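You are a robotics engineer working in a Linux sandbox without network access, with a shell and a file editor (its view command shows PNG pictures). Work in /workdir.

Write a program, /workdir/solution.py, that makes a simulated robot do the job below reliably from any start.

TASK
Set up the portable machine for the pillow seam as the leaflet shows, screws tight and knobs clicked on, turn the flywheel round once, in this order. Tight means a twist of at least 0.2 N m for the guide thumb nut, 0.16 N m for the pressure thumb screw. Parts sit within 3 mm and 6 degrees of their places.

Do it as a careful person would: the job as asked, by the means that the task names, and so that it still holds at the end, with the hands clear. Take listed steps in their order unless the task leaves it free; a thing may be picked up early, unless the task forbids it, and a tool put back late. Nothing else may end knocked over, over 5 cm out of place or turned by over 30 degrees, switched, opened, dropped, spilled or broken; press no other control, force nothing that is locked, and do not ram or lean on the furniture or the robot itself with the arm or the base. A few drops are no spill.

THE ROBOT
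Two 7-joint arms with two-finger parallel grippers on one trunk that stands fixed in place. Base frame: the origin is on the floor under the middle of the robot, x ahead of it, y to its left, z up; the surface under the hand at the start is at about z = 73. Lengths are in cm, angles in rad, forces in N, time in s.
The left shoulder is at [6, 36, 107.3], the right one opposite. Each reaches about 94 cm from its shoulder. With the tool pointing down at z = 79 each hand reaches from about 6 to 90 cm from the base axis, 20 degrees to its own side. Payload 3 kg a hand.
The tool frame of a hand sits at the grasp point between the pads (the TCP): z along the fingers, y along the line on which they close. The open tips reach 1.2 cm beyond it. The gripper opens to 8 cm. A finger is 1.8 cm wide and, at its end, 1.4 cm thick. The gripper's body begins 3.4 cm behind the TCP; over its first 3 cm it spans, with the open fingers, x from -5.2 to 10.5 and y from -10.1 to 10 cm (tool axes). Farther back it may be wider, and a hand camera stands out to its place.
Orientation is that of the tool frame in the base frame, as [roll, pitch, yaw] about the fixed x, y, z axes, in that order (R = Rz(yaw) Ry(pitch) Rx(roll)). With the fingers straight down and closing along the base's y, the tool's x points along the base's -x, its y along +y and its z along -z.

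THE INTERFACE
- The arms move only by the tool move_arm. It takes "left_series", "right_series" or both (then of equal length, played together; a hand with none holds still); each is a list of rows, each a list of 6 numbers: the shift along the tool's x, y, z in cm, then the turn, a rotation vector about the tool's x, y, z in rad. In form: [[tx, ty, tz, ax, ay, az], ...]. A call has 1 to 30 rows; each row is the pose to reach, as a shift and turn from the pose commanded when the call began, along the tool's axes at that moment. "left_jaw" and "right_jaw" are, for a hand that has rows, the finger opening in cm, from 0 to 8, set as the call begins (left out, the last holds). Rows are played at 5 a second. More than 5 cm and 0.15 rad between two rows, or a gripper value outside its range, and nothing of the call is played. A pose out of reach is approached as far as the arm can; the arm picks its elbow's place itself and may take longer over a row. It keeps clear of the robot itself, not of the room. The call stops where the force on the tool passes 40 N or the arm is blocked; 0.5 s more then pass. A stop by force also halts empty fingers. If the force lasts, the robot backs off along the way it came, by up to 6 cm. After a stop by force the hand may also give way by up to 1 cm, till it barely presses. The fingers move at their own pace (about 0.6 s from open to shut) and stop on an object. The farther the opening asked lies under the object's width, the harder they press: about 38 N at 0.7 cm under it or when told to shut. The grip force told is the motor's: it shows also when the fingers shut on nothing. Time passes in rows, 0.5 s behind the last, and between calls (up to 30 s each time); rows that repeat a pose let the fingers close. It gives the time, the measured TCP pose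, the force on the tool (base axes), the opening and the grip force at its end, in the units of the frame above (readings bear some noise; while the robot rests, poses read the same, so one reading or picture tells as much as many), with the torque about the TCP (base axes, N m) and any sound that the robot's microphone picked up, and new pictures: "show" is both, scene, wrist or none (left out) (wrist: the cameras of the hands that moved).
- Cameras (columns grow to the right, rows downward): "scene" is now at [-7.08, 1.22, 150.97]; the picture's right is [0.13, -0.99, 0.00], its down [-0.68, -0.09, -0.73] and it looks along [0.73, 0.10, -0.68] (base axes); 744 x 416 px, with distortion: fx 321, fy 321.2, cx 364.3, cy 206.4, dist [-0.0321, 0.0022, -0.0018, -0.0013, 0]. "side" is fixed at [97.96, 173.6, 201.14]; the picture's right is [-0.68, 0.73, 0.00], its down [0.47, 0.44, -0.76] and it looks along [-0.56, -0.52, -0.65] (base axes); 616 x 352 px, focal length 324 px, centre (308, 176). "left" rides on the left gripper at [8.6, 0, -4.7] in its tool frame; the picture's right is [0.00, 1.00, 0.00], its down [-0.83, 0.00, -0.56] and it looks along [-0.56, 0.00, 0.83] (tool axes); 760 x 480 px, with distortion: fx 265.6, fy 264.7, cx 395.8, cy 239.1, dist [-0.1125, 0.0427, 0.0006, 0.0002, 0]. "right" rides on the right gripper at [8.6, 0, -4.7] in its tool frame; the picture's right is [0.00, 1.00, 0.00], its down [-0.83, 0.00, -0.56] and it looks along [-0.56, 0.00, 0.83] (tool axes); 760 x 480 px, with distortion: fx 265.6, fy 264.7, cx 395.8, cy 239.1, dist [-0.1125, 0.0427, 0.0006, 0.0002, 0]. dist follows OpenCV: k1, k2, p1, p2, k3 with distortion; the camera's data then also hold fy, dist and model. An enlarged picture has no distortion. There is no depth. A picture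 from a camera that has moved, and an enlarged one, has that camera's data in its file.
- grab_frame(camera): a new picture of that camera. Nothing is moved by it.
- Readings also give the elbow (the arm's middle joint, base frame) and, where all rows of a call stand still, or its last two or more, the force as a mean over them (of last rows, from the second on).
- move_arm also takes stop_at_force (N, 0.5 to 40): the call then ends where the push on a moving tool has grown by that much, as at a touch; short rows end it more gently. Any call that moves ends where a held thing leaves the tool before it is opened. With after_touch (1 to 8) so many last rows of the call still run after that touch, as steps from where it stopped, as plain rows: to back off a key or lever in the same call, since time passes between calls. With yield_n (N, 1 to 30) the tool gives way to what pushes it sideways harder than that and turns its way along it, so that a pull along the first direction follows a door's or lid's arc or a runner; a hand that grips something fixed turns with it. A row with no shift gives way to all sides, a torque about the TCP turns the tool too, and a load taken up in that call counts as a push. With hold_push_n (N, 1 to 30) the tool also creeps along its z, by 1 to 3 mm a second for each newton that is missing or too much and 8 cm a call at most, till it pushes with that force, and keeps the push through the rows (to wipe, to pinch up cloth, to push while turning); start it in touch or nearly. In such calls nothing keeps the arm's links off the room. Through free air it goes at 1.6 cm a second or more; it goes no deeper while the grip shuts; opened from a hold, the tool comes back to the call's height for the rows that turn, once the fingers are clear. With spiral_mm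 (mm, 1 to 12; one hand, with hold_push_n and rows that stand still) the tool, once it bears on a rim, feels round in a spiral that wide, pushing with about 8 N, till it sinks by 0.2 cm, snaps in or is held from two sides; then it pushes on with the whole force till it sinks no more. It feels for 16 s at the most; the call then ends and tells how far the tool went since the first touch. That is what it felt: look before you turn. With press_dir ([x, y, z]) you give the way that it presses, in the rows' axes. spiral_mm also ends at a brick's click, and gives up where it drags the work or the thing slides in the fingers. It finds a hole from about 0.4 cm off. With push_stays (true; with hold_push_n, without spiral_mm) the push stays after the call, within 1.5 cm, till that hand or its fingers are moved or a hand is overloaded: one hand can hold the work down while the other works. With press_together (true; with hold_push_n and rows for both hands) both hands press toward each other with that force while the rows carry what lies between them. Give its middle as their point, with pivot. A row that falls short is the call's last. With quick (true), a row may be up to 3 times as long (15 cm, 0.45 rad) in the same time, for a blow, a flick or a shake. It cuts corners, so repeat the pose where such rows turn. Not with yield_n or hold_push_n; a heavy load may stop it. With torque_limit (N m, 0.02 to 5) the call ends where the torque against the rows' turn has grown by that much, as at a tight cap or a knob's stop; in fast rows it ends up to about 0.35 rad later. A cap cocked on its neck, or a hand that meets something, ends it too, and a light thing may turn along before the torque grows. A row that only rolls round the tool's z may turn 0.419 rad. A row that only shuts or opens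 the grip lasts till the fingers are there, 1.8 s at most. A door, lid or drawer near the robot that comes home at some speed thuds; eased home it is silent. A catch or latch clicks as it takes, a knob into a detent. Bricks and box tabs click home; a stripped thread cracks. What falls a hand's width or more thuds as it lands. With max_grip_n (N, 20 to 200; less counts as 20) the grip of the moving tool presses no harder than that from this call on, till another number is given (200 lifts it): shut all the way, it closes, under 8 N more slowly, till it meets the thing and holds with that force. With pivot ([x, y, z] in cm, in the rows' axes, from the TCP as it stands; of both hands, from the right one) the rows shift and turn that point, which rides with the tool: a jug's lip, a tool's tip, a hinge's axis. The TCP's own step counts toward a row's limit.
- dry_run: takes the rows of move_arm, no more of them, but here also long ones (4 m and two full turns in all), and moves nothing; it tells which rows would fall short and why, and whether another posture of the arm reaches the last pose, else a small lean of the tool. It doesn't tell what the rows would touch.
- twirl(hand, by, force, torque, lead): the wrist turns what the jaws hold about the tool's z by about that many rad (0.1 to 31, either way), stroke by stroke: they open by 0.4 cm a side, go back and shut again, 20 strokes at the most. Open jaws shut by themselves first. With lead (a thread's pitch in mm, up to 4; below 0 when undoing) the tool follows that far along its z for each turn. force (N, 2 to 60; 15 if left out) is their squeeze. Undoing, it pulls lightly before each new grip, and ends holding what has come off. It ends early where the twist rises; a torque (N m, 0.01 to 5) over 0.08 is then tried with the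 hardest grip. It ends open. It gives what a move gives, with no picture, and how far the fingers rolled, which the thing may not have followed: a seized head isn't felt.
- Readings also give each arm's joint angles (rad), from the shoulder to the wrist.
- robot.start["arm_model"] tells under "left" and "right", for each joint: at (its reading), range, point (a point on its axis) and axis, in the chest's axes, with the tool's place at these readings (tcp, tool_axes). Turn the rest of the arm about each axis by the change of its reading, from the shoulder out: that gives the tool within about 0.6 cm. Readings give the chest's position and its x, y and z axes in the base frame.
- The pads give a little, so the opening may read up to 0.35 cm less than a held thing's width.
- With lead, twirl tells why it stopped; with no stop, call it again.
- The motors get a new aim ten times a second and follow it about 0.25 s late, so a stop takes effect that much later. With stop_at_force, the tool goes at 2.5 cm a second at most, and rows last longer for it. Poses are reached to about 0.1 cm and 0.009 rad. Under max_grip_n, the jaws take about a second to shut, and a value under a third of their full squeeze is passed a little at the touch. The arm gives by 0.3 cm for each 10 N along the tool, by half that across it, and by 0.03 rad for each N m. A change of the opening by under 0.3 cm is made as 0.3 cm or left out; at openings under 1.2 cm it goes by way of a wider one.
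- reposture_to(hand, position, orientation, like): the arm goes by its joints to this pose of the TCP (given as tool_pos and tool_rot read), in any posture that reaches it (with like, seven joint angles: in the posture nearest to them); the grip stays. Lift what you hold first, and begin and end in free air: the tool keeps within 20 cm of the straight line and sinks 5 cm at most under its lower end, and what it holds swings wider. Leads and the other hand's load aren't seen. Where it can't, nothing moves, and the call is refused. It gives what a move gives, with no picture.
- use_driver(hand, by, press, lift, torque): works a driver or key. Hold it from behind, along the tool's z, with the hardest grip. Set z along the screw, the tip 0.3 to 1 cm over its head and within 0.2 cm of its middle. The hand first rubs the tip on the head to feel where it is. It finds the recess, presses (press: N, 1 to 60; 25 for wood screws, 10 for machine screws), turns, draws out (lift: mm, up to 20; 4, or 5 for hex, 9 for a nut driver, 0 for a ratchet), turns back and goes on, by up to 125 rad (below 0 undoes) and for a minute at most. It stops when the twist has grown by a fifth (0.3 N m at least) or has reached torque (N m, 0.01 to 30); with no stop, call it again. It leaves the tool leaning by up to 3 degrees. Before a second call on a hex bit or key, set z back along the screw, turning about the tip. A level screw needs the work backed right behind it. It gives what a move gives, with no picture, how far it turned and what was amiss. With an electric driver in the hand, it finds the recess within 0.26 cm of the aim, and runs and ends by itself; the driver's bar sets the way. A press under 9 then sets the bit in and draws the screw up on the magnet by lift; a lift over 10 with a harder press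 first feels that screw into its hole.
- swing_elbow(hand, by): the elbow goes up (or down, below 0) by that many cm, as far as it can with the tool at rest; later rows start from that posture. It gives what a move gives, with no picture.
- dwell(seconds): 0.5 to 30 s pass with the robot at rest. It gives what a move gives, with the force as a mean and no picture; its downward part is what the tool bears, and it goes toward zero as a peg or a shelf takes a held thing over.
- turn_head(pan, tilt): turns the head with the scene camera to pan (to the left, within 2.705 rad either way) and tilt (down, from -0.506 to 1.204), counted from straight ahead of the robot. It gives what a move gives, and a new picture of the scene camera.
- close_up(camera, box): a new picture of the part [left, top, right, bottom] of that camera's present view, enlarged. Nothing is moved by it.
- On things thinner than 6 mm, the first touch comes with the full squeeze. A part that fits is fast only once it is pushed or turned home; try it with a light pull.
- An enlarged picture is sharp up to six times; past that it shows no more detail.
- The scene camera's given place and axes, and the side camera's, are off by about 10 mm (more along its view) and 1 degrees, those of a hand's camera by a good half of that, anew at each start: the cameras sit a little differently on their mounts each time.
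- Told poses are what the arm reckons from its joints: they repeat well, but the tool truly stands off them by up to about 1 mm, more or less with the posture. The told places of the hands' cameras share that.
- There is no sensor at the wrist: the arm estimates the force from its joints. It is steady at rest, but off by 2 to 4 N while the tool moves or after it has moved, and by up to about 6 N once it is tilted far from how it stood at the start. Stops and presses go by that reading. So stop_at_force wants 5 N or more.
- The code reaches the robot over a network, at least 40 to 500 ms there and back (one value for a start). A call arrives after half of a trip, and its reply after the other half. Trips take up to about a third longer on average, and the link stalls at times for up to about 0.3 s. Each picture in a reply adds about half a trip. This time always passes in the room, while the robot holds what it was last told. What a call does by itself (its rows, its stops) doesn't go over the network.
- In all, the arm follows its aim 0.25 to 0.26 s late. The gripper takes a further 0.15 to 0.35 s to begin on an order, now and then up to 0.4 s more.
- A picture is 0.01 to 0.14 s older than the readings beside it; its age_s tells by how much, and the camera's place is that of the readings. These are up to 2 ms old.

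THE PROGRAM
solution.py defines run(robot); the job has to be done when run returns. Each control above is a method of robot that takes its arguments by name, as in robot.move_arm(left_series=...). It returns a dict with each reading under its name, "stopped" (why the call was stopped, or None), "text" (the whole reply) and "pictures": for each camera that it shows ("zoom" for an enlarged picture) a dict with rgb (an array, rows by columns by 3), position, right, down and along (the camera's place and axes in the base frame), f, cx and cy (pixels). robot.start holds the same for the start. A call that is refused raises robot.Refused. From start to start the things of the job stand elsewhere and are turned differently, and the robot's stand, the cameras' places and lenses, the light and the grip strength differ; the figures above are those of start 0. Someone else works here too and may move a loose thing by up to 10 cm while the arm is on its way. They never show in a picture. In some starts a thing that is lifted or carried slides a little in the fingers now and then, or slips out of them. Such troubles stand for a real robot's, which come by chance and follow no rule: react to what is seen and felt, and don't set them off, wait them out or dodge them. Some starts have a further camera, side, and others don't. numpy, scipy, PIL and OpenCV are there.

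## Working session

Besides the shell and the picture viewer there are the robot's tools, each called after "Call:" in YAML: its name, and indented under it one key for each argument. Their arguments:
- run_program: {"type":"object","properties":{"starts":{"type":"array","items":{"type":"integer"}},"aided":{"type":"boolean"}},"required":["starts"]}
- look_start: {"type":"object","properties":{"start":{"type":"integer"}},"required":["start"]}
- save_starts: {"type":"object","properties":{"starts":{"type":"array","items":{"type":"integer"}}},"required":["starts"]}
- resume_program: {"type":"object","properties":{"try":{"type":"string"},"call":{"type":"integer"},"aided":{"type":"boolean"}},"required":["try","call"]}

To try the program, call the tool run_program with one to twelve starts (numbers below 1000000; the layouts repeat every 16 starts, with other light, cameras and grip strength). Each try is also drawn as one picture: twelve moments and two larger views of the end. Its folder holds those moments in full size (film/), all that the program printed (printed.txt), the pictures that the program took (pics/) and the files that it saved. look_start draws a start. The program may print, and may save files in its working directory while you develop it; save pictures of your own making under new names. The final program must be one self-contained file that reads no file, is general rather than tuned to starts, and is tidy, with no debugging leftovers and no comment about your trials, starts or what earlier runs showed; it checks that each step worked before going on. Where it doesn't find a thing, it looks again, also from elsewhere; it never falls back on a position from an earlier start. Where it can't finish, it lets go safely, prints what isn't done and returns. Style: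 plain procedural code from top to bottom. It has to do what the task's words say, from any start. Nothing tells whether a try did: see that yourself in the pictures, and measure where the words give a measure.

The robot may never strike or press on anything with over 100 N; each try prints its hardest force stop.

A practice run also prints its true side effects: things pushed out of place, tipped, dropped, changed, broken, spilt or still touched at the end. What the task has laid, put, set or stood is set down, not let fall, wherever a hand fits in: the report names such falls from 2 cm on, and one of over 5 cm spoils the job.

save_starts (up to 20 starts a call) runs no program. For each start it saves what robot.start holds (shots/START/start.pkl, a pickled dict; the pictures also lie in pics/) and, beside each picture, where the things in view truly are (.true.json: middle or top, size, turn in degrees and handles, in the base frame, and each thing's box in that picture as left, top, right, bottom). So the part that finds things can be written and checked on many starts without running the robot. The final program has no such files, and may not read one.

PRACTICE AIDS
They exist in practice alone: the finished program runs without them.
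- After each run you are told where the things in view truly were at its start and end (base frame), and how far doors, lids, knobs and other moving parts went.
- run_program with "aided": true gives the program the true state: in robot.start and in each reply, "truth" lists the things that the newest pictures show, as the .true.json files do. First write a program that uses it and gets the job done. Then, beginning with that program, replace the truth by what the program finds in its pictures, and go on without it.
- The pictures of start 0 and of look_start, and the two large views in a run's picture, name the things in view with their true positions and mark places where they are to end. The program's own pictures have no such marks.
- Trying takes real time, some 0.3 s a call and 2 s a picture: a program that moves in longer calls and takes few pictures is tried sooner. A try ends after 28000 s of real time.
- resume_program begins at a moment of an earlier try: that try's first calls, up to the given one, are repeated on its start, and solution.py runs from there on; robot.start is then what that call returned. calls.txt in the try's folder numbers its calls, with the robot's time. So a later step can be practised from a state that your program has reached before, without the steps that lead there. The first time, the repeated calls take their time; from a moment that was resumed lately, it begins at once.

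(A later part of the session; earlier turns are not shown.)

```bash
cd /workdir; sed -n 1,300p src/60_work.py
```

```text
# ---------------------------------------------------------------- handling

def refit_machine(views, spot, *parts):
    """Corrects the machine's pose by what the views show round a spot: of it, of its knobs and of these parts on it."""
    machine, firm = now.poses["machine"], ["machine", *parts, *(name for name in now.fitted if "knob" in name)]
    shapes = [shape for name in firm for shape in placed(SHAPES[name], inverse(machine) @ now.poses[name])]
    fits = [fit(shapes, machine, views, (0.5, 0.5, 0.05, 0.03, 0.03, 0.7), machine @ frame(spot), reaches, known_shapes(*firm), 9)
            for reaches in ((0.2, 0.12, 0.06), (0.5, 0.25, 0.12, 0.06))]
    pose, share = max(fits, key=lambda entry: entry[1])
    log("machine %.2f" % share, to_twist(inverse(machine @ frame(spot)) @ pose @ frame(spot)) * DEG, err("machine", pose, spot))  # DEBUG
    keep(views[-1:], "machine", pose)  # DEBUG
    if share < 0.3:
        raise Setback("the machine is not where it was", "machine")
    place_machine(pose)


def around(pose, radius):
    return pose[:3, 3] + radius * np.array(list(product((-1, 1), (-1, 1), (-0.3, 0.5))))


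def refit_part(name, expected, views):
    """Corrects the pose of a part that the hand is coming down on, unless it is hidden by now."""
    if len(views) > 1 and in_sight(views[-1], carry(now.poses[name], skin(name)), known_shapes(name)).mean() < 0.25:
        return
    kept, new = fit_part(name, now.poses[name], views, FLAT), fit_resting(name, now.poses[name], views)
    pose = new[0] if new[1] > kept[1] + 0.08 else kept[0]
    sure = agreement(name, pose, views[-1:])
    log("seen %.2f" % sure, pose[:3, 3] - now.poses[name][:3, 3], err(name, pose)); keep(views[-1:], name, pose)  # DEBUG
    if sure < 0.4 or length(pose[:3, 3] - expected[:3, 3]) > 1:
        raise Setback(f"the {name} is not where it was")
    now.poses[name] = kept_on_floor(name, pose)


def come_down_on(name, approach):
    """Brings the fingers to a thing, looking at it on the way."""
    hand, grip, views = approach.hand, inverse(approach.part) @ approach.tool, []
    offsets = approach.offsets or (4 * UP,)
    now.poses[name], now.aim = approach.part, approach.tool
    travel(hand, approach.top, approach.posture)
    go(hand, shifted(approach.tool, offsets[-1] + 7 * UP), jaw=approach.opening)
    for route in (offsets[::-1], [0.5 * UP], None):
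        if name == "machine":
            views.append(look(hand))
            refit_machine(views, (*HANDLE.at, 20))
        else:
            views.append(look_at(hand, carry(now.poses[name], skin(name))))
            refit_part(name, approach.part, views)
        if route:
            now.way_back[hand] = [shifted(now.poses[name] @ grip, offset) for offset in offsets]
            go(hand, *[shifted(now.poses[name] @ grip, offset) for offset in route], stop_at_force=12)
    settle(hand, shifted(now.poses[name] @ grip, 0.5 * UP))
    if not move(hand, shifted(tool(hand), -0.5 * UP), step=0.1, stop_at_force=8):
        go(hand, shifted(tool(hand), 0.05 * UP))
    now.handled.add(name)


def close_on(name, approach):
    come_down_on(name, approach)
    now.load = grip_part(name, now.poses[name], approach)
    now.load.origins = [now.poses.pop(name)]


def grip_part(name, pose, approach):
    """Shuts the fingers on the thing at this pose, and returns it as a load."""
    set_jaw(approach.hand, 0, {"machine": HARDEST, "felt": 20}.get(name, 40))
    held = inverse(tool(approach.hand)) @ pose
    held[1, 3] -= (held @ inverse(approach.part) @ approach.tool)[1, 3]
    load = SimpleNamespace(name=name, hand=approach.hand, held=held, taken=held, width=approach.width,
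                           opening=approach.opening, origins=[], stays=False, troubles=0)
    log("gripped", opening(load.hand), approach.width)  # DEBUG
    if not holds(load):
        set_jaw(load.hand, max(load.opening, opening(load.hand) + 2))
        raise Setback(f"the fingers missed the {name}")
    return load


def holds(load):
    return abs(opening(load.hand) + 0.1 - load.width) < 0.35


def check_grip():
    if not holds(now.load):
        raise Setback(f"the {now.load.name} is not in the fingers")


def load_pose():
    return tool(now.load.hand) @ now.load.held


def refit_load(view):
    """Looks how the part now sits in the fingers. Returns how sure that is.

    One view tells little about depth, so only a clear slide counts, and none upward.
    """
    check_grip()
    load, view = now.load, SimpleNamespace(**{**vars(view), "load": []})
    axes, others = frame(view.tool[:3, 3], yaw_of(view.tool @ frame(yaw=90))), known_shapes(load.name)
    ceiling = carry(view.tool @ load.taken, middle(load.name))[2] + 0.15

    def attempt(doubt, *reaches):
        return fit(SHAPES[load.name], load_pose(), [view], (0.005, *doubt, 0.003, 0.003), axes, (*reaches, 0.15, 0.08), others)

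    firm, slid = attempt((0.02, 0.1, 2), 0.3), attempt((0.5, 0.5, 10), 0.8, 0.5, 0.3)
    if carry(firm[0], middle(load.name))[2] > ceiling:
        firm = attempt((0.02, 0.005, 1), 0.3)
    clear = slid[1] > max(firm[1] + 0.1, 0.55) and carry(slid[0], middle(load.name))[2] < ceiling
    pose, sure = slid if clear else firm
    log("in hand %.2f %.2f" % (firm[1], slid[1]), to_twist(inverse(view.tool) @ pose @ inverse(load.held))[::2] * DEG[::2], err(load.name, pose)); keep([view], load.name, pose)  # DEBUG
    load.held = inverse(view.tool) @ pose
    return sure


def let_go(wider=None):
    load = now.load
    now.poses[load.name] = load_pose()
    set_jaw(load.hand, wider or load.opening)
    now.load = None


def lower(pose, axis=UP):
    """Lowers the load gently along an axis toward a pose, till it bears on something. Returns how far above the pose it is."""
    hand = now.load.hand
    depth = load_pose()[2, 3] - pose[2, 3] + 0.15
    move(hand, shifted(tool(hand), -depth * axis), step=0.18, stop_at_force=7)
    log("lowered", load_pose()[:3, 3] - pose[:3, 3], now.readings[hand + "_ft_force"], err(now.load.name, load_pose()))  # DEBUG
    return load_pose()[2, 3] - pose[2, 3]


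def carry_to(approach, height):
    """Carries the load to this height over the approach's way in, keeping it low if the arm's posture allows."""
    withdraw(approach.hand)
    offsets, now.aim = (0 * UP, *approach.offsets), approach.tool
    way_in = [shifted(approach.tool, offset) for offset in (offsets[-1] + height * UP, *offsets[::-1])]
    route = safe_route(way_in)
    log("route", None if route is None else (route[[0, -1], 2, 3] - now.table, len(route)))  # DEBUG
    if route is None:
        travel(approach.hand, approach.top, approach.posture)
    else:
        go(approach.hand, *route, step=2.6)
    go(approach.hand, way_in[0], step=3)
    log("posture", joints(approach.hand), follow(approach.hand, way_in[:1] * 3, approach.posture)[0][-1])  # DEBUG


def set_down(approach):
    hand, name = approach.hand, now.load.name
    carry_to(approach, 3)
    refit_load(look_at(hand, carry(load_pose(), skin(name))))
    last = approach.part @ inverse(now.load.held)
    now.way_back[hand] = [shifted(last, offset) for offset in approach.offsets or (4 * UP,)]
    go(hand, *[shifted(last, offset) for offset in (*approach.offsets[::-1], 0.7 * UP)], stop_at_force=12)
    lower(approach.part)
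    let_go(approach.opening)
    now.poses[name] = approach.part


def pick_up(name, approach):
    close_on(name, approach)
    withdraw(approach.hand)
    refit_load(look_at(approach.hand, carry(load_pose(), skin(name))))


def move_machine():
    """Turns the machine so that its front faces the robot, unless it stands well as it is."""
    last, shut_in = choose_machine_place()
    if np.allclose(last, now.poses["machine"]):
        return
    for name in shut_in:
        now.subject = name
        take, put = plan_fetch(name, last)
        pick_up(name, take)
        set_down(put)
    now.subject = "machine"
    take, path = plan_machine_move(last, TRAVEL) or (None, None)
    if not take:
        raise Setback("there is no room to turn the machine")
    log("machine to", last[:3, 3], yaw_of(last), path[0, 2, 3] - now.table)  # DEBUG
    close_on("machine", take)
    del now.way_back[take.hand]
    tools = path @ inverse(now.load.held)
    go(take.hand, shifted(tool(take.hand), (tools[0, 2, 3] - take.tool[2, 3]) * UP), step=0.5)
    check_grip()
    go(take.hand, *shifted(tools, tool(take.hand)[:3, 3] - tools[0, :3, 3]), step=1.5, turn_rad=0.09)
    check_grip()
    move(take.hand, shifted(tool(take.hand), (last[2, 3] - path[0, 2, 3]) * UP), step=0.3)
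    let_go(8)
    level = now.poses["machine"] = frame((*now.poses["machine"][:2, 3], now.table), yaw_of(now.poses["machine"]))
    views = []
    for _ in range(2):
        go(take.hand, shifted(tool(take.hand), 7.5 * UP))
        views.append(look(take.hand))
    now.poses["machine"], share = fit(SHAPES["machine"], level, views, (1, 1, 0.05, 0.01, 0.01, 3), None, (1.0, 0.5, 0.25))
    log("machine set %.2f" % share, err("machine"))  # DEBUG
    if share < 0.3:
        raise Setback("the machine is not where it was set")


def refit_pin(views):
    """The pose of the spool pin, which may lean a little, going also by what is on it."""
    foot, stack = seat_of("pin"), [name for name in ("pin", *ON_PIN) if name in now.fitted]
    shapes = [shape for name in stack for shape in placed(SHAPES[name], inverse(foot) @ seat_of(name))]
    pose, sure = fit(shapes, foot, views, (0.1, 0.1, 0.1, 2, 2, 0.01), None, (0.5, 0.25, 0.12, 0.06), known_shapes(*stack))
    log("pin %.2f" % sure, to_twist(inverse(foot) @ pose) * DEG, err("pin", pose)); keep(views[-1:], "pin", pose)  # DEBUG
    if sure < 0.2:
        raise Setback("the pin does not stand in its place")
    return pose


def line_up(target, views):
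    """Looks at the load and its seat, which is target in the machine's frame.

    Returns the load's pose just over the seat, and the axis along which it then goes down.
    """
    name, hand, way = now.load.name, now.load.hand, STEPS[now.load.name]
    views.append(look_at(hand, np.vstack([carry(load_pose(), skin(name)), around(seat_of(name), 3.2)])))
    views[-1].sure = refit_load(views[-1])
    unseen = len(views) > 1 and max(view.sure for view in views[-3:]) < 0.5 - 0.1 * len(now.failed)
    if unseen or length(to_twist(now.load.held @ now.load.grip)[3:]) > 0.3:
        raise Setback(f"the {name} has turned in the fingers")
    refit_machine(views, way.seat)
    pose, axis = now.poses["machine"] @ target, UP
    if name in ON_PIN:
        pin = refit_pin(views)
        pose[:3, 3], axis = carry(pin, np.subtract(way.seat, STEPS["pin"].seat)), pin[:3, 2]
    return shifted(pose, way.rise * axis), axis


def aim_for(pose):
    """The tool's pose that puts the load at this one. A round part's small lean is left as it is."""
    load = now.load
    exact = pose @ inverse(load.held)
    if is_round(load.name) and length(to_twist(inverse(exact) @ load.planned)[3:]) < 0.1:
        return shifted(load.planned, pose[:3, 3] - (load.planned @ load.held)[:3, 3])
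    return exact


def hover(pose):
    """Brings the load exactly to a pose."""
    hand = now.load.hand
    go(hand, aim_for(pose), stop_at_force=10)
    settle(hand, shifted(tool(hand), pose[:3, 3] - load_pose()[:3, 3]))


def press(force, **options):
    """Presses the load straight down and eases off again."""
    hand = now.load.hand
    move(hand, *[tool(hand)] * 8, hold_push_n=force, press_dir=(-UP @ tool(hand)[:3, :3]).tolist(), **options)
    log("pressed", force, load_pose()[:3, 3] - seat_of(now.load.name)[:3, 3], now.readings[hand + "_ft_force"], (now.readings["stopped"] or "")[29:55], [l[-22:] for l in now.readings["text"].splitlines() if not l.startswith(("left", "right", "chest", "head", "time", "truth", "stop"))], on_machine(now.load.name))  # DEBUG
    ease(hand)


def send_home(axis):
    """Lowers the load onto its seat, feeling for it if need be. Returns whether it got there.

    A push fit is then pressed till it clicks, and a threaded part lightly onto the start of its thread.
    """
    way = STEPS[now.load.name]
    end = shifted(seat_of(now.load.name), way.sinks * UP)
    gap = lower(end, axis)
    if gap > way.short and way.feel:
        press(8, spiral_mm=3.5)
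        gap = lower(end, axis)
    if gap > max(way.short, 0.22):
        return False
    if way.push or way.runs:
        press(way.push or 6)
    return not way.push or now.load.name in now.clicked


def side_view(pose):
    """The tool's pose turned about the load, so that the camera sees the seat from the side; if there is room for it."""
    load, shapes = now.load, obstacles()
    pivot = frame((pose @ load.held)[:3, 3])
    for yaw in (65, -65, 40, -40):
        path = np.array([pivot @ frame(yaw=part * yaw) @ inverse(pivot) @ pose for part in np.linspace(0, 1, 7)])
        postures, margin = follow(load.hand, path, joints(load.hand))
        if margin > 0.2 and min(np.min(hand_room(path, load.opening, shapes)), *forearm_room(load.hand, postures, shapes)) > 1.5:
            return [path[-1]]
    return []


def seat(approach):
    """Carries the load to its seat, lines it up by sight and sends it home."""
    name, hand, way = now.load.name, approach.hand, STEPS[now.load.name]
    target = inverse(now.poses["machine"]) @ shifted(approach.part, -way.sinks * UP)
    now.load.planned, now.load.grip = approach.tool, inverse(approach.part) @ approach.tool
    axes, level = now.poses["machine"][:3, :3], unit(approach.tool[:3, :3].T * (1, 1, 0))
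    aside = axes @ way.away - way.peek * level[2]
    now.clicked.discard(name)
    carry_to(approach, way.overview)
    over = shifted(now.poses["machine"] @ target, way.rise * UP)
    for trial in TRIALS:
        high, views = shifted(aim_for(over), aside + way.overview * UP), []
        for station in [*(() if any(way.away) else side_view(high)), high, None]:
            go(hand, *([shifted(aim_for(over), aside + UP)] if station is None else [high, station]), step=3)
            over, axis = line_up(target, views)
        now.way_back[hand] = [shifted(aim_for(over), axes[:, :count] @ way.away[:count]) for count in range(4)]
        go(hand, *now.way_back[hand][::-1], stop_at_force=10)
        over, axis = line_up(target, views)
        hover(shifted(over, trial @ level[:2]))
        now.load.stays = send_home(axis) or not move(hand, aim_for(over), step=0.5, stop_at_force=14)
```

```bash
cd /workdir; sed -n 301,600p src/60_work.py; cat dev/debug.py
```

```text
        if now.load.stays:
            return
        withdraw(hand)
    raise Setback(f"the {name} does not go home")


def release_twist(hand, width):
    """Opens the fingers with the arm at rest. Returns the clockwise twist, in N m, that they had held."""
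    held = now.readings[hand + "_ft_torque"][2]
    set_jaw(hand, width, HARDEST)
    return held - now.readings[hand + "_ft_torque"][2]


def refit_at_nut(hand):
    """Looks past the open fingers where the machine is by now, as the strokes on the nut make it creep."""
    now.poses["nut"] = shifted(seat_of("nut"), -STEPS["nut"].runs * min(now.run_down / NUT_THREAD, 1) * UP)
    view = look_at(hand, around(seat_of("nut"), 3.2))
    view.load = []
    refit_machine([view], STEPS["nut"].seat, "nut", "plate")


def tighten_nut(hand):
    """Runs the nut down in strokes with a leaning hand, as the machine's arm leaves no room for an upright one.

    Near the end of the thread the strokes get shorter, for a deeper and steeper grip. The nut counts as tight once
    four of them have met enough twist. If the fingers slip short of the twist first asked for, a smaller margin will do.
    """
    axis, proofs = frame(tool(hand)[:3, 3]), 0
    move(hand, axis @ frame(yaw=-20) @ inverse(axis) @ tool(hand), torque_limit=0.5)
    set_jaw(hand, 3.3)
    for count in range(90):
        beyond = max(now.run_down - NUT_THREAD, 0)
        yaws, tilt, tip, pace = ((20, -15), 21, -0.3, 0.06) if beyond else ((38, -22), 31, -0.05, 0.13)
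        first, last = (make_grip(0, (0, 0), 90 + yaw, tilt, tip)[0] for yaw in yaws)
        if beyond or count % 5 == 0:
            refit_at_nut(hand)
        go(hand, seat_of("nut") @ first, turn_rad=0.145)
        set_jaw(hand, 0, HARDEST)
        check_grip()
        force = now.readings[hand + "_gripper_force"]  # DEBUG
        move(hand, seat_of("nut") @ last, turn_rad=pace, torque_limit=max(0.5 - beyond / 4000, TIGHT["nut"] + 0.1))
        stopped = "torque" in (now.readings["stopped"] or "")
        twist = release_twist(hand, 3.3)
        log("stroke %.2f" % twist, now.readings[hand + "_ft_force"], on_machine("nut"), force, TRUTH and TRUTH["machine"]["centre"], TRUTH and TRUTH["machine"]["yaw"], not stopped)  # DEBUG
        now.run_down += yaws[0] - yaws[1]
        proofs += beyond > 0 and (stopped or twist > TIGHT["nut"] + 0.04)
        if proofs == 4:
            return
    raise Setback("the nut does not come tight")


def tighten_screw(hand):
    """Twirls the screw down. If the fingers slip short of the twist first asked for, a smaller margin will do."""
    for margin in (0.09, 0.09, 0.09, 0.07, 0.05, 0.04, 0.03):
        reply = call("twirl", hand=hand, by=31, lead=1, torque=TIGHT["screw"] + margin, force=20)
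        log([l for l in reply["text"].splitlines() if not l.startswith(("left", "right", "chest", "head", "time", "truth"))], reply[hand + "_ft_torque"], on_machine("screw"))  # DEBUG
        if "torque" in (reply["stopped"] or ""):
            return
        if "nothing" in (reply["stopped"] or ""):
            break
    raise Setback("the screw does not come tight")


def fasten():
    """Tightens the load on its seat if it has a thread, lets go of it and looks whether it sits well."""
    name, hand, way = now.load.name, now.load.hand, STEPS[now.load.name]
    if name == "nut":
        tighten_nut(hand)
    if name == "screw":
        tighten_screw(hand)
    if name == "bobbin":    # the fingertips are in the well, where they have no room to open wide
        set_jaw(hand, way.width + 0.25)
        go(hand, shifted(tool(hand), 0.4 * UP))
    let_go()
    way_back = now.way_back.pop(hand)
    go(hand, shifted(tool(hand), (way.rise - way.sinks + 0.3) * UP), step=1)
    views = [look_at(hand, carry(seat_of(name), skin(name)))]
    go(hand, *way_back[1:], shifted(way_back[-1], way.overview * UP), step=2)
    views.append(look_at(hand, np.vstack([carry(seat_of(name), skin(name)), around(seat_of(name), 3.2)])))
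    refit_machine(views[1:], way.seat)
    home = shifted(seat_of(name), -way.runs * UP)
    pose, sure = fit(SHAPES[name], home, views, (0.12, 0.12, 0.4, 5, 5, 5), None, (0.4, 0.2, 0.1, 0.08), known_shapes(name))
    log("SEATED", name, "%.2f" % sure, to_twist(inverse(home) @ pose) * DEG, "true", on_machine(name)); keep(views, name, pose)  # DEBUG
    if sure < 0.2 or not is_seated(name, pose):
        raise Setback(f"the {name} does not sit in its place")
    if way.push and name not in now.clicked:
        raise Setback(f"the {name} has not clicked")


def wheel_mark(view):
    """The angle of the pale mark on the flywheel's face, from the top toward the front."""
    angles = np.arange(0, 360, 2)
    spokes = np.c_[0 * angles, -np.sin(np.radians(angles)), np.cos(np.radians(angles))]
    points = np.add(WHEEL, (1.15, 0, 0)) + spokes * np.reshape([1.4, 1.7, 2.0, 2.3], (-1, 1, 1))
    red = np.median(sample(view.image, project(view, carry(now.poses["machine"], points)))[..., 0], 0)
    peak = np.mean([np.roll(red, n) for n in range(-2, 3)], 0) - np.maximum(np.roll(red, 8), np.roll(red, -8))
    return angles[peak.argmax()]


def turn_flywheel():
    """Takes the flywheel by its rim and turns its top toward the front in strokes, till its mark has come round.

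    The hand gives way as it turns, so that it does not drag the machine about.
    """
    approach = plan_flywheel()
    if not approach:
        raise Setback("no hand reaches the flywheel")
    hand, now.aim, views, rolled = approach.hand, approach.tool, [], STROKE
    park(hand)
    travel(hand, approach.top, approach.posture)
    for part in (1, 0.5, 0):
        go(hand, shifted(now.poses["machine"] @ approach.first, part * approach.out), jaw=8, stop_at_force=12)
        now.way_back[hand] = [shifted(now.poses["machine"] @ approach.first, approach.out)]
        views.append(look_at(hand, around(now.poses["machine"] @ approach.first, 5)))
        refit_machine(views, WHEEL)
    first = now.poses["machine"] @ approach.first
    now.mark = wheel_mark(views[-1]) if now.mark is None else now.mark
    for _ in range(8):
        mark = wheel_mark(look_at(hand, around(tool(hand), 4)))
        gained = (mark - now.mark + 120) % 360 - 120
        log("wheel", mark, now.turned + gained, now.readings[hand + "_ft_force"], now.readings[hand + "_ft_torque"])  # DEBUG
        if not -25 < gained < rolled + 35:
            raise Setback("the mark on the flywheel can't be followed")
        now.turned, now.mark = now.turned + gained, mark
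        if now.turned >= 363:
            return rise(hand)
        set_jaw(hand, 0, 25)
        if abs(opening(hand) - 6.15) > 0.4:
            set_jaw(hand, 8)
            raise Setback("the fingers missed the flywheel")
        rolled = min(STROKE, 372 - now.turned)
        move(hand, tool(hand) @ frame(yaw=-rolled), turn_rad=0.1, torque_limit=0.9, yield_n=4)
        log("turned", opening(hand), now.readings[hand + "_ft_force"], tool(hand)[:3, 3] - first[:3, 3], err("machine", None, WHEEL))  # DEBUG
        set_jaw(hand, 8)
        go(hand, shifted(first, np.clip(tool(hand)[:3, 3] - first[:3, 3], -0.5, 0.5)))
    raise Setback("the flywheel does not turn round")


def hand_over(give, receive):
    """Passes the load to the other hand in the air."""
    name, grip, views = now.load.name, inverse(receive.part) @ receive.tool, []
    carry_to(give, 0)
    swing_to(receive.hand, receive.top, receive.posture)
    now.way_back = {way.hand: [shifted(way.tool, way.offsets[0])] for way in (give, receive)}
    go(give.hand, give.part @ inverse(now.load.held), step=2)
    go(receive.hand, *way_out(now.way_back[receive.hand][0])[:0:-1])
    pose, giver = load_pose(), placed(hand_shapes(give.width), tool(give.hand))
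    for back in (16, 6, 2.5):
        go(receive.hand, pose @ grip @ frame(-back * UP), jaw=receive.opening, step=2.5)
        views.append(look_at(receive.hand, carry(pose, skin(name))))
        pose, sure = fit(SHAPES[name], pose, views, (0.25, 0.25, 0.25, 2, 2, 2), None, (0.5, 0.25, 0.12), giver)
        log("offered %.2f" % sure, pose[:3, 3] - load_pose()[:3, 3], err(name, pose)); keep(views[-1:], name, pose)  # DEBUG
    if sure < 0.25:
        raise Setback(f"the {name} is not where the {give.hand} hand should hold it")
    go(receive.hand, pose @ grip, step=0.3, stop_at_force=10)
    taken = grip_part(name, pose, receive)
    log("both", now.readings["left_ft_force"], now.readings["right_ft_force"])  # DEBUG
    set_jaw(give.hand, give.opening)
    now.load = taken
    withdraw(give.hand)
    withdraw(receive.hand)
    park(give.hand)


def set_upright(name):
    """Stands a part up again. A round one on its side is tipped up by one hand; others pass from hand to hand."""
    if is_round(name) and now.poses[name][2, 2] > -0.5:
        take, put = plan_move(name, all_round_grips(name), leans=(0, 12))
        log("plan up", name, descr(take), descr(put))  # DEBUG
        pick_up(name, take)
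    else:
        take, give, receive = plan_handover(name)
        log("plan over", name, descr(take), descr(give), descr(receive))  # DEBUG
        pick_up(name, take)
        hand_over(give, receive)
        put = plan_put_aside()
    set_down(put)


def drag(name):
    """Draws a part into the open under the shut fingertips."""
    approach = plan_drag(name)
    hand, approach.opening = approach.hand, 0
    come_down_on(name, approach)
    del now.way_back[hand]
    move(hand, *[tool(hand)] * 5, shifted(tool(hand), approach.offsets[1] - approach.offsets[0]), step=0.4,
         hold_push_n=7, press_dir=(-UP @ tool(hand)[:3, :3]).tolist())
    go(hand, shifted(tool(hand), UP))


def bring_into_open(name):
    """Moves a part that can't be handled where it lies. One on its side is laid with its top toward the robot."""
    try:
        take, put = plan_move(name, all_round_grips(name, 1), lambda pose: 10 - 8 * pose[0, 2], (None,))
    except NoWay:
        log("plan drag", name)  # DEBUG
        return drag(name)
    log("plan clear", name, descr(take), descr(put))  # DEBUG
    pick_up(name, take)
    set_down(put)


def take_at_seat(name):
    """Grips a part that is on its seat but not yet fast, and pushes it home if it is a push fit."""
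    takes = seat_approaches(name, seating_grips(name), now.poses[name][2, 3] - seat_of(name)[2, 3])
    if not takes:
        raise Setback(f"no hand reaches the {name}")
    close_on(name, max(takes.values(), key=lambda take: take.merit))
    now.load.stays = True
    if STEPS[name].push:
        press(STEPS[name].push + 6)
        now.clicked.add(name)


def transfer(name):
    """Fits a part, or else sets it down where it can be taken anew for that. Returns whether it is fitted."""
    take, put, direct = plan_transfer(name)
    log("plan", name, descr(take), descr(put), direct)  # DEBUG
    pick_up(name, take)
    if direct:
        seat(put)
        fasten()
    else:
        set_down(put)
    return direct


def bring_to_seat(name):
    """Does the next thing that a part needs on its way to its seat. Returns whether it is then fast there."""
    way, pose = STEPS[name], now.poses[name]
    if is_seated(name, pose):
        if way.push or way.runs:
            take_at_seat(name)
            fasten()
        return True
    try:
        if pose[2, 2] > 0.7 or name == "pin":
            return transfer(name)
        set_upright(name)
    except NoWay:
        bring_into_open(name)
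    find_again(name)
    return False


def mount(name):
    if not any(bring_to_seat(name) for _ in range(7)):
        raise Setback(f"no grip on the {name} suits its place")
    now.poses[name] = shifted(seat_of(name), -STEPS[name].runs * UP)
    now.fitted.append(name)


def free_hands():
    """Sets down whatever is held, unless it is on its seat, and takes the hands up.

    A load that can't be brought to a free spot is set down where it is.
    """
    load = now.load
    if load and holds(load) and not load.stays:
        load.troubles += 1
        if load.name == "machine":
            move(load.hand, shifted(tool(load.hand), (now.table - load_pose()[2, 3]) * UP), step=0.3)
        elif load.troubles > 2:
            lower(frame((now.table - 3) * UP))
        else:
            park(other(load.hand))
            set_down(plan_put_aside())
    if now.load:
        let_go()
    for hand in HANDS:
        rise(hand)



# ---- debugging aids
import pickle, base64, zlib, time as _time
np.set_printoptions(precision=2, suppress=True, linewidth=200)
DEG = np.array([1, 1, 1, 57.3, 57.3, 57.3])
AB={'portable machine':'machine','bobbin case':'case','wound bobbin':'bobbin','throat plate':'plate','bobbin cover':'cover','half-inch edge guide':'guide','guide thumb nut':'nut','bed extension':'extension','width knob':'width knob','tension knob':'tension knob','pressure thumb screw':'screw','spare bobbin':'spare bobbin','spool holder pin':'pin','spool felt':'felt','top spool':'spool','spool cap':'cap'}
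now.calls = 0; now.done_stages = []; TRUTH = {}; KEPT = [0]; LASTM = []; LASTP = {}
def log(*a):
    with open("log.txt", "a") as f: print("[%d %.0fs]" % (now.calls, now.readings.get("time", 0)), *a, file=f)
_call = call
def call(control, **arguments):
    reply = _call(control, **arguments)
    t = reply.get("truth")
    if t:
        for th in (t["things"] if isinstance(t, dict) and "things" in t else t):
            if th["name"] in AB: TRUTH[AB[th["name"]]] = th
    if "machine" in TRUTH:
        m = np.r_[TRUTH["machine"]["centre"], TRUTH["machine"]["yaw"] / 8, TRUTH["machine"]["tilt"]]
        if LASTM and abs(m - LASTM[-1]).max() > 0.25 and now.subject != "machine": log("MOVED", (m - LASTM[-1]) * (1, 1, 1, 8, 1))
        LASTM.append(m)
    for n, th in TRUTH.items():
        held = getattr(now, "load", None) and now.load.name == n
        if n in LASTP and n != "machine" and not held and length(np.subtract(th["centre"], LASTP[n][0])) > 0.9:
            log("SHIFT", n, np.subtract(th["centre"], LASTP[n][0]), "since", LASTP[n][1], control, "hands %.0f %.0f" % tuple(length(tool(h)[:3, 3] - th["centre"]) for h in HANDS))
        if n not in LASTP or LASTP[n][2] is not th: LASTP[n] = th["centre"], now.calls, th
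    with open("trace.txt", "a") as f:
        n = getattr(now, "subject", None); h = now.load.hand if getattr(now, "load", None) else None
        print("[%d]" % now.calls, control[:5], {k: v for k, v in arguments.items() if k[-3:] in ("jaw", "h_n", "rce")}, h and now.readings[h + "_ft_force"], h and tool(h)[:3, 3], n in STEPS and on_machine(n), "| pin" if n in ON_PIN else "", on_machine("pin") if n in ON_PIN else "", file=f)
    return reply
def err(name, pose=None, spot=None):
    pose = now.poses.get(name) if pose is None else pose
    if name not in TRUTH or pose is None: return ""
    t = TRUTH[name]
    if name == "machine":
        s = (0, 0, 0) if spot is None else spot
        return "ERR %s yaw %.1f" % (carry(pose, s) - carry(frame((*t["centre"][:2], t["centre"][2] - 11.2), t["yaw"]), s), (yaw_of(pose) - t["yaw"] + 180) % 360 - 180)
    return "ERR %s tilt %.0f/%d" % (carry(pose, middle(name)) - t["centre"], np.degrees(np.arccos(np.clip(pose[2, 2], -1, 1))), t["tilt"])
def on_machine(name):
    if name not in TRUTH or "machine" not in TRUTH: return ""
    m, t = TRUTH["machine"], TRUTH[name]
    return "%s yaw %.0f tilt %d" % (carry(inverse(frame((*m["centre"][:2], m["centre"][2] - 11.2), m["yaw"])), t["centre"]) - middle(name) - STEPS[name].seat, t["yaw"] - m["yaw"], t["tilt"])
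def descr(a):
    T=a.tool; y=np.degrees(np.arctan2(-T[0,1],T[1,1])); t=np.degrees(np.arctan2(-T[2,0],-T[2,2]))
    return '%s(%.0f,%.0f) y%.0f t%.0f m%.1f'%(a.hand[0],T[0,3],T[1,3],y,t,a.merit)
def keep(views, name, pose):
    for v in views:
        p,a=outline(v,edges_of(SHAPES[name]),pose); k=in_sight(v,p,placed(SHAPES[name],pose)+known_shapes(name)); im=v.image.copy()
        for q in np.round(project(v,p[k])).astype(int): im[q[1]-1:q[1]+2,q[0]-1:q[0]+2]=(255,0,255); im[q[1],q[0]]=(255,255,0)
        KEPT[0]+=1; cv2.imwrite("k%03d_%03d_%s.jpg"%(now.calls,KEPT[0],name.replace(" ","")),im[::-1,::-1,::-1])
def checkpoint(name):
    if name in now.done_stages or name in SKIP: return True
    pickle.dump({k: v for k, v in vars(now).items() if k not in ("robot", "readings")}, open("state_%s.pkl" % name.replace(" ", ""), "wb"))
    now.done_stages.append(name); log("=====", name)
    if name == STOP: raise SystemExit
    return False
def restore(robot):
    if "arm_model" in robot.start and robot.start.get("time", 0) == 0: return False
    vars(now).update(clicked=set(), aim=None, failed=[], run_down=0)
    vars(now).update(pickle.loads(zlib.decompress(base64.b64decode(STATE))), robot=robot, tools={}); note_readings(robot.start)
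    return True
def final_look():
    m = now.poses.get("machine", frame((65, 10, 73)))
    call("turn_head", pan=float(np.arctan2(m[1, 3], m[0, 3] + 7)), tilt=0.75)
    log("FINAL", "; ".join("%s %s" % (n, on_machine(n)) for n in STEPS))
```

```bash
cd /workdir; cat dev/show.sh; echo; W=170 dev/show.sh 050_start196 plate | head -90; ls runs/050_start196 | head -30; ls runs/050_start196/pics | wc -l
```

```text
#!/bin/bash
# usage: show.sh run_start from_step [pattern]
sed -n "/===== $2/,\$p" /workdir/runs/$1/log.txt | grep -E "${3:-plan|SEATED|SETBACK|lowered|!!|refused|pressed|machine to}" | sed -E 's/stopped in row [0-9]+ \((left|right) hand\): //; s/; the commanded pose is now the measured one//; s/the (left|right) tool went since the first touch//; s/  +/ /g; s/\[ /[/g; s/ \]/]/g' | cut -c1-${W:-170}

[164 263s] plan plate l(59,38) y-0 t31 m3.9 l(66,22) y-20 t31 m1.5 True
[179 292s] SETBACK the held thing left the tool
[284 462s] plan drag plate
[289 507s] SETBACK the force on the tool changed by as much as was asked
[394 677s] SETBACK the plate is nowhere to be seen
[466 760s] plan drag plate
[472 807s] SETBACK the plate is not where it was
[577 976s] SETBACK the plate is nowhere to be seen
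[649 1060s] plan drag plate
[649 1060s] SETBACK no hand gets at the plate
[753 1232s] SETBACK the plate is nowhere to be seen
[825 1317s] plan drag plate
[825 1317s] SETBACK no hand gets at the plate
[929 1515s] SETBACK the plate is nowhere to be seen
[1001 1600s] plan over plate l(59,31) y5 t15 m3.8 l(56,22) y65 t-85 m8.0 r(59,18) y-115 t-85 m6.3
[1005 1638s] SETBACK the plate is not where it was
calls.txt
film
film.png
k076_001_machine.jpg
k078_002_machine.jpg
k080_003_machine.jpg
k098_004_case.jpg
k1005_037_plate.jpg
k100_005_case.jpg
k102_006_case.jpg
k109_007_case.jpg
k113_008_case.jpg
k113_009_machine.jpg
k115_010_case.jpg
k115_011_machine.jpg
k117_012_case.jpg
k117_013_machine.jpg
k127_014_machine.jpg
k127_015_case.jpg
k127_016_case.jpg
k132_017_bobbin.jpg
k134_018_bobbin.jpg
k136_019_bobbin.jpg
k143_020_bobbin.jpg
k147_021_bobbin.jpg
k147_022_machine.jpg
k149_023_bobbin.jpg
k149_024_machine.jpg
k151_025_bobbin.jpg
k151_026_machine.jpg
1272
```

```bash
cd /workdir; cat dev/lib.py; cat dev/pics.py; cat dev/build.py; cat dev/sub.py
```

```text
import os; os.environ["OPENBLAS_NUM_THREADS"]="1"
import glob,json,pickle,os,sys,time
for f in sorted(glob.glob('/workdir/src/*.py')): exec(compile(open(f).read(),f,'exec'))
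np.set_printoptions(precision=3,suppress=True,linewidth=170)
now.mount_error={h:np.eye(4) for h in HANDS}; now.failed=[]
MOUNT=np.eye(4); MOUNT[:3,:3]=np.c_[[0,1,0],[-.8271,0,-.562],[-.562,0,.8271]]; MOUNT[:3,3]=[8.35,0,-4.55]
def loadpic(f):
    c=json.load(open(f[:-4]+'.json')); c['rgb']=cv2.imread(f)[:,:,::-1].copy(); return c
def loadview(f,hand,tl=None,opening=8,mount=MOUNT):
    v=make_view(loadpic(f),hand,opening); v.tool=tl; v.file=f
    if tl is None: v.tool=v.told@inverse(mount)
    return v
def load_survey(d):
    log=pickle.load(open(d+'/log.pkl','rb'))[0]
    fs=[f for f in sorted(glob.glob(d+'/pics/*.png')) if '/000_' not in f]
    return [[loadview(f,h,t) for f in fs[5*i:5*i+5]] for i,(h,t) in enumerate(log)]
SURVEYS={0:'runs/015_start0',**{s:'runs/016_start%d'%s for s in(1,3,6,9,10,13)}}
AB={'portable machine':'machine','bobbin case':'case','wound bobbin':'bobbin','throat plate':'plate','bobbin cover':'cover','half-inch edge guide':'guide','guide thumb nut':'nut','bed extension':'extension','width knob':'width knob','tension knob':'tension knob','pressure thumb screw':'screw','spare bobbin':'spare bobbin','spool holder pin':'pin','spool felt':'felt','top spool':'spool','spool cap':'cap'}
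def truth(s):
    th={}
    for f in glob.glob(f'/workdir/shots/{s%16}/pics/*.true.json'):
        for t in json.load(open(f))['things']: th[AB[t['name']]]=t
    return th
def montage(ims,cols,out='/workdir/pics/a.png'):
    h=max(i.shape[0] for i in ims); w=max(i.shape[1] for i in ims)
    M=np.zeros((-(-len(ims)//cols)*h,cols*w,3),np.uint8)
    for k,i in enumerate(ims): M[k//cols*h:k//cols*h+i.shape[0],k%cols*w:k%cols*w+i.shape[1]]=np.clip(i,0,255)
    cv2.imwrite(out,M[:,:,::-1])
def draw(view,shapes,pose,size=300,others=(),margin=1.25,at=None,rad=None,text=''):
    p,a=outline(view,edges_of(shapes),pose); k=in_sight(view,p,placed(shapes,pose)+list(others)); uv=project(view,p)
    if at is None: c=(uv.min(0)+uv.max(0))/2; r=(uv.max(0)-uv.min(0)).max()/2*margin
    else: c=project(view,np.array(at)); r=rad*view.lens[0,0]/carry(inverse(camera_of(view)),at)[2]
    s=-size/2/r; A=np.array([[s,0,size/2-s*c[0]],[0,s,size/2-s*c[1]]])
    im=cv2.warpAffine(view.image,A,(size,size),flags=cv2.INTER_CUBIC)
    for q in uv[k]@A[:,:2].T+A[:,2]:
        q=np.round(q).astype(int)
        if 0<=q.min() and q.max()<size: im[q[1],q[0]]=(255,0,255); 
        if 0<=q.min() and q.max()<size-1: im[q[1]+1,q[0]]=(255,255,0)
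    if text: cv2.putText(im,text,(2,11),0,.38,(255,255,0))
    return im
def true_pose(t): return frame((*t['centre'][:2],t['centre'][2]-t['size'][2]/2),t['yaw'])
def old_views():
    V=[]
    for f in sorted(glob.glob('runs/005_start5/pics/*zoom.png'))[:-4]: V.append(loadview(f,'left'))
    for f in sorted(glob.glob('runs/006_start5/pics/*zoom.png')): V.append(loadview(f,'left' if int(os.path.basename(f)[:3])<38 else 'right'))
    return V
def stations_of(V):
    S=[]
    for v in V:
        if S and length(S[-1][0].told[:3,3]-v.told[:3,3])<.2: S[-1].append(v)
        else: S.append([v])
    return S
import re
def refine_dims(src,insts,reaches=(.2,.15,.1,.07,.05,.05),view_sigma=.1,fixed=(),tilt=.01,prior=.15):
    """src: model text; insts: list of [pose, views, others]; equal literals are tied"""
    names=[n for n in dict.fromkeys(re.findall(r'\d+\.\d+',src)) if n not in fixed]; x0=np.array([float(n) for n in names]); x=x0.copy()
    text=lambda x,f='%.7f': re.sub(r'\d+\.\d+',lambda m:f%x[names.index(m[0])] if m[0] in names else m[0],src)
    nd=len(x); nv=sum(len(i[1]) for i in insts); N=nd+6*len(insts)+3*nv; off=np.zeros((nv,3))
    for reach in reaches:
      for it in range(2):
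        sh=eval(text(x)); E=edges_of(sh,.1); dE=[]
        for k in range(nd):
            for e in(1e-4,-1e-4):
                E2=edges_of(eval(text(x+e*np.eye(nd)[k])),.1)
                if E2.shape==E.shape: dE.append((E2,e)); break
            else: dE.append((E,1))
        H=np.zeros((N,N)); g=np.zeros(N); j=0; res=[]
        for i,(P,vs,others) in enumerate(insts):
            for v in vs:
                Q=shifted(P,off[j]); p,a=outline(v,E,Q); k=in_sight(v,p,placed(sh,Q)+others)
                if k.sum()>5:
                    ac,o,c,px=edge_offsets(v,p[k],a[k],reach)
                    J=np.c_[np.array([np.sum((outline(v,E2[k],Q)[0]-p[k])*ac,1)/e for E2,e in dE]).T,ac,np.cross(p[k]-P[:3,3],ac),ac]
                    w=c/(max(reach/4,px/2)**2+o**2)/8; idx=np.r_[:nd,nd+6*i+np.arange(6),nd+6*len(insts)+3*j+np.arange(3)]
                    H[np.ix_(idx,idx)]+=J.T@(J*w[:,None]); g[idx]+=J.T@(w*o); res.append(c*(abs(o)<max(.03,px)))
                j+=1
        pr=np.r_[np.full(nd,1/prior**2),np.tile([1,1,1,1/tilt**2*100,1/tilt**2*100,1e3],len(insts)),np.full(3*nv,1/view_sigma**2)]
        d=np.linalg.solve(H+np.diag(pr),g-pr*np.r_[x-x0,np.zeros(6*len(insts)),off.ravel()])
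        x+=d[:nd]; off+=d[nd+6*len(insts):].reshape(-1,3)
        for i,I in enumerate(insts):
            t=d[nd+6*i:nd+6*i+6]; P=I[0].copy(); P[:3,:3]=Rotation.from_rotvec(t[3:]).as_matrix()@P[:3,:3]; P[:3,3]+=t[:3]; I[0]=P
    return text(x,'%.2f'),off,np.concatenate(res).mean()
def model_src(n):
    s=open('/workdir/src/22_models.py').read(); i=s.index('"%s": '%n)+len(n)+4
    if s[i]!='[': i=s.index('return ')+7
    j=i;d=0
    while True:
        d+=(s[j]=='[')-(s[j]==']'); j+=1
        if d==0: return s[i:j].replace('colour','"red"')
def setup(s):
    cal=pickle.load(open('/workdir/dev/cal.pkl','rb')); st=load_survey(SURVEYS[s]); now.mount_error=cal[s][0]; now.table=73.; now.poses={}; now.wood={h:np.zeros(3) for h in HANDS}
    wide=[v[0] for v in st]; tiles=sum([v[1:] for v in st],[])
    for h in HANDS: balance_colours(h,[v for v in wide if v.hand==h])
    return wide,tiles,cal[s][1]
def fake_world(s):
    global tool
    st=pickle.load(open('shots/%d/start.pkl'%s,'rb')); T=truth(s); now.table=73.; now.readings=st
    def tool(hand):
        r,p,y=np.degrees(st[hand+'_tool_rot']); return frame(st[hand+'_tool_pos'],y,p,r)
    now.arms={h:read_arm(st,h) for h in HANDS}
    f=np.array(T['felt']['centre'][:2]); f=np.round((f-(66.8,-13.5))/5)*5+(66.8,-13.5); M=frame((*(f+(.7,41)),73))
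    now.poses={'mat':M,'wall':M,'wide tray':M@frame((-4.6,21,0)),'narrow tray':M@frame((-4.6,-45,0)),'basket':M@frame((14,44.7,0)),'leaflet':M@frame((20,-43,0))}
    for n,t in T.items():
        now.poses[n]=true_pose(t)
        if n=='pin' and t['tilt']>45: now.poses[n]=frame(t['centre'],s*67,99)@frame(-middle(n))
    if os.path.exists('dev/poses%d.pkl'%s): now.poses['leaflet']=pickle.load(open('dev/poses%d.pkl'%s,'rb'))['leaflet']
def descr(a):
    T=a.tool; y=np.degrees(np.arctan2(-T[0,1],T[1,1])); t=np.degrees(np.arctan2(-T[2,0],-T[2,2]))
    return '%s(%.0f,%.0f) y%.0f t%.0f m%.1f'%(a.hand[0],T[0,3],T[1,3],y,t,a.merit)
def why(name,T,width,offsets=(),hands=HANDS):
    path=np.array(way_out(T,*offsets)); sh=obstacles(name); print(' room',np.round(hand_room(path,width+SLACK,sh),2).tolist())
    for h in hands:
        q=postures_for(h,path[:1]); print('  ',h,q[0].round(2),end=' ')
        for p in path:
            q,m=solve_arm(h,p[None],q,5); print('%.2f/%.1f'%(m[0],forearm_room(h,q,sh)[0]),end=' ')
        print()
def world(s):
    fake_world(s%16)
    for f in glob.glob('runs/027_start%d/state_machine.pkl'%(s%16)): now.poses['leaflet']=pickle.load(open(f,'rb'))['poses']['leaflet']
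    if s>=16:
        r=np.random.default_rng(s); d=np.r_[57.5+5*r.integers(5),7.5+5*r.integers(5),73]-now.poses['mat'][:3,3]
        now.poses={n:shifted(p,d) for n,p in now.poses.items()}
        if r.random()<.5: now.poses['machine']=now.poses['machine']@frame(yaw=180)
        P=now.poses['pin']
        if P[2,2]<.5:
            for _ in range(30):
                Q=frame(carry(P,middle('pin')),r.uniform(0,360),99)@frame(-middle('pin'))
                if clearance(carry(Q,skin('pin'))[None]+.3*UP,standing(obstacles('pin')))[0]>0: now.poses['pin']=Q; break
def survey_views(run):
    vars(now).update(pickle.load(open(run+'/state_machine.pkl','rb')))
    fs=[f for f in sorted(glob.glob(run+'/pics/*.png')) if '/000_' not in f][:50]
    st=[[loadview(f,HANDS[i>=5],None,8,now.first[HANDS[i>=5]].mount) for f in fs[5*i:5*i+5]] for i in range(10)]
    return [v[0] for v in st],sum([v[1:] for v in st],[])
def run_stations(run):
    """all look_all_round stations of a run, in order"""
    fs=[f for f in sorted(glob.glob(run+'/pics/*.png'),key=lambda f:int(os.path.basename(f).split('_')[0])) if '/000_' not in f]; S=[]
    for i,f in enumerate(fs):
        h=f[:-4].split('_')[-1]
        if h in HANDS and len(fs[i+1:i+5])==4 and all('zoom' in g for g in fs[i+1:i+5]):
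            V=[loadview(g,h,None,8,now.first[h].mount) for g in fs[i:i+5]]
            if length(V[0].told[:3,3]-V[4].told[:3,3])<.3: S.append(V)
    return S
def state(f):
    vars(now).update(pickle.load(open(f,'rb'))); now.poses['wall']=now.poses['mat']
def log(*a): print(*a)
def err(*a): return ''
def keep(*a): pass
def pic_of(run):
    fs=[f for f in sorted(glob.glob(run+'/pics/*.png'),key=lambda f:int(os.path.basename(f).split('_')[0])) if '/000_' not in f]
    return dict(zip([int(l.split()[0]) for l in open(run+'/calls.txt') if l.split()[3:4] and l.split()[3] in('close_up','grab_frame','turn_head')],fs))
def seat_views(run,step):
    """(views while lining up, hand, state) of the first go at a step"""
    L=open(run+'/log.txt').read().split('===== ')
    part=[p for p in L if p.startswith(step+'\n')]
    if not part: return None
    state(run+'/state_%s.pkl'%step.replace(' ','')); M=pic_of(run); V=[]; hand=None
    for l in part[0].splitlines():
        m=re.match(r'\[(\d+) \d+s\] (.*)',l)
        if not m: continue
        c,t=int(m[1]),m[2]
        if t.startswith('plan'): hand={'l':'left','r':'right'}[re.findall(r' ([lr])\(',t)[-1]]
        if t.startswith('machine 0'):
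            v=loadview(M[c],hand,None,STEPS[step].width,now.first[hand].mount); v.tool=v.tool@now.tool_error[hand]; v.line=t
            v.load=placed([drum(STEPS[step].width/2+.2,(-1.2,1.9),'white')],frame()); V.append(v)
        if V and (t.startswith(('lowered','SETBACK'))): break
    return V
DEG = np.array([1, 1, 1, 57.3, 57.3, 57.3])
# usage: pics.py run cols scale rot call...
import sys
exec(open('/workdir/dev/lib.py').read())
M=pic_of('/workdir/runs/'+sys.argv[1]); s=float(sys.argv[3]); ims=[]
for c in map(int,sys.argv[5:]):
    im=cv2.imread(M[c])[:,:,::-1]
    if sys.argv[4]=='1': im=im[::-1,::-1]
    im=cv2.resize(np.ascontiguousarray(im),None,fx=s,fy=s,interpolation=cv2.INTER_AREA); cv2.putText(im,str(c),(2,12),0,.45,(255,255,0)); ims.append(im)
montage(ims,int(sys.argv[2]))
import glob,sys,base64,zlib,pickle,argparse
p=argparse.ArgumentParser(); p.add_argument('--state'); p.add_argument('--stop'); p.add_argument('--skip',default=''); p.add_argument('--extra'); p.add_argument('--final',action='store_true'); a=p.parse_args()
s=''.join(open(f).read().rstrip('\n')+'\n\n\n' for f in sorted(glob.glob('/workdir/src/*.py'))).rstrip('\n')+'\n'
if a.final: s=''.join(l.replace('# FINAL ','') for l in s.splitlines(True) if '# DEBUG' not in l)
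else:
    s+=open('/workdir/dev/debug.py').read()+'STOP=%r; SKIP=%r\n'%(a.stop,a.skip.split(','))
    if a.state:
        b=open(a.state,'rb').read(); s+='STATE=%r\n'%base64.b64encode(zlib.compress(b)); print('resume at call',pickle.loads(b)['calls'])
    if a.extra: s+=open(a.extra).read()
compile(s,'solution.py','exec'); open('/workdir/solution.py','w').write(s)
def sub(f,*pairs):
    import glob; f=glob.glob('/workdir/src/'+f+'*')[0] if '/' not in f else f
    s=open(f).read()
    for a,b in zip(pairs[::2],pairs[1::2]):
        assert a in s,a
        s=s.replace(a,b)
    open(f,'w').write(s)
def redef(f,name,text):
    import glob,re; f=glob.glob('/workdir/src/'+f+'*')[0]; s=open(f).read()
    i=s.index('def '+name+'('); m=re.search(r'\n\n\n',s[i:]+'\n\n\n'); j=i+m.end()
    open(f,'w').write(s[:i]+(text.strip('\n')+'\n\n\n' if text else '')+s[j:])
```

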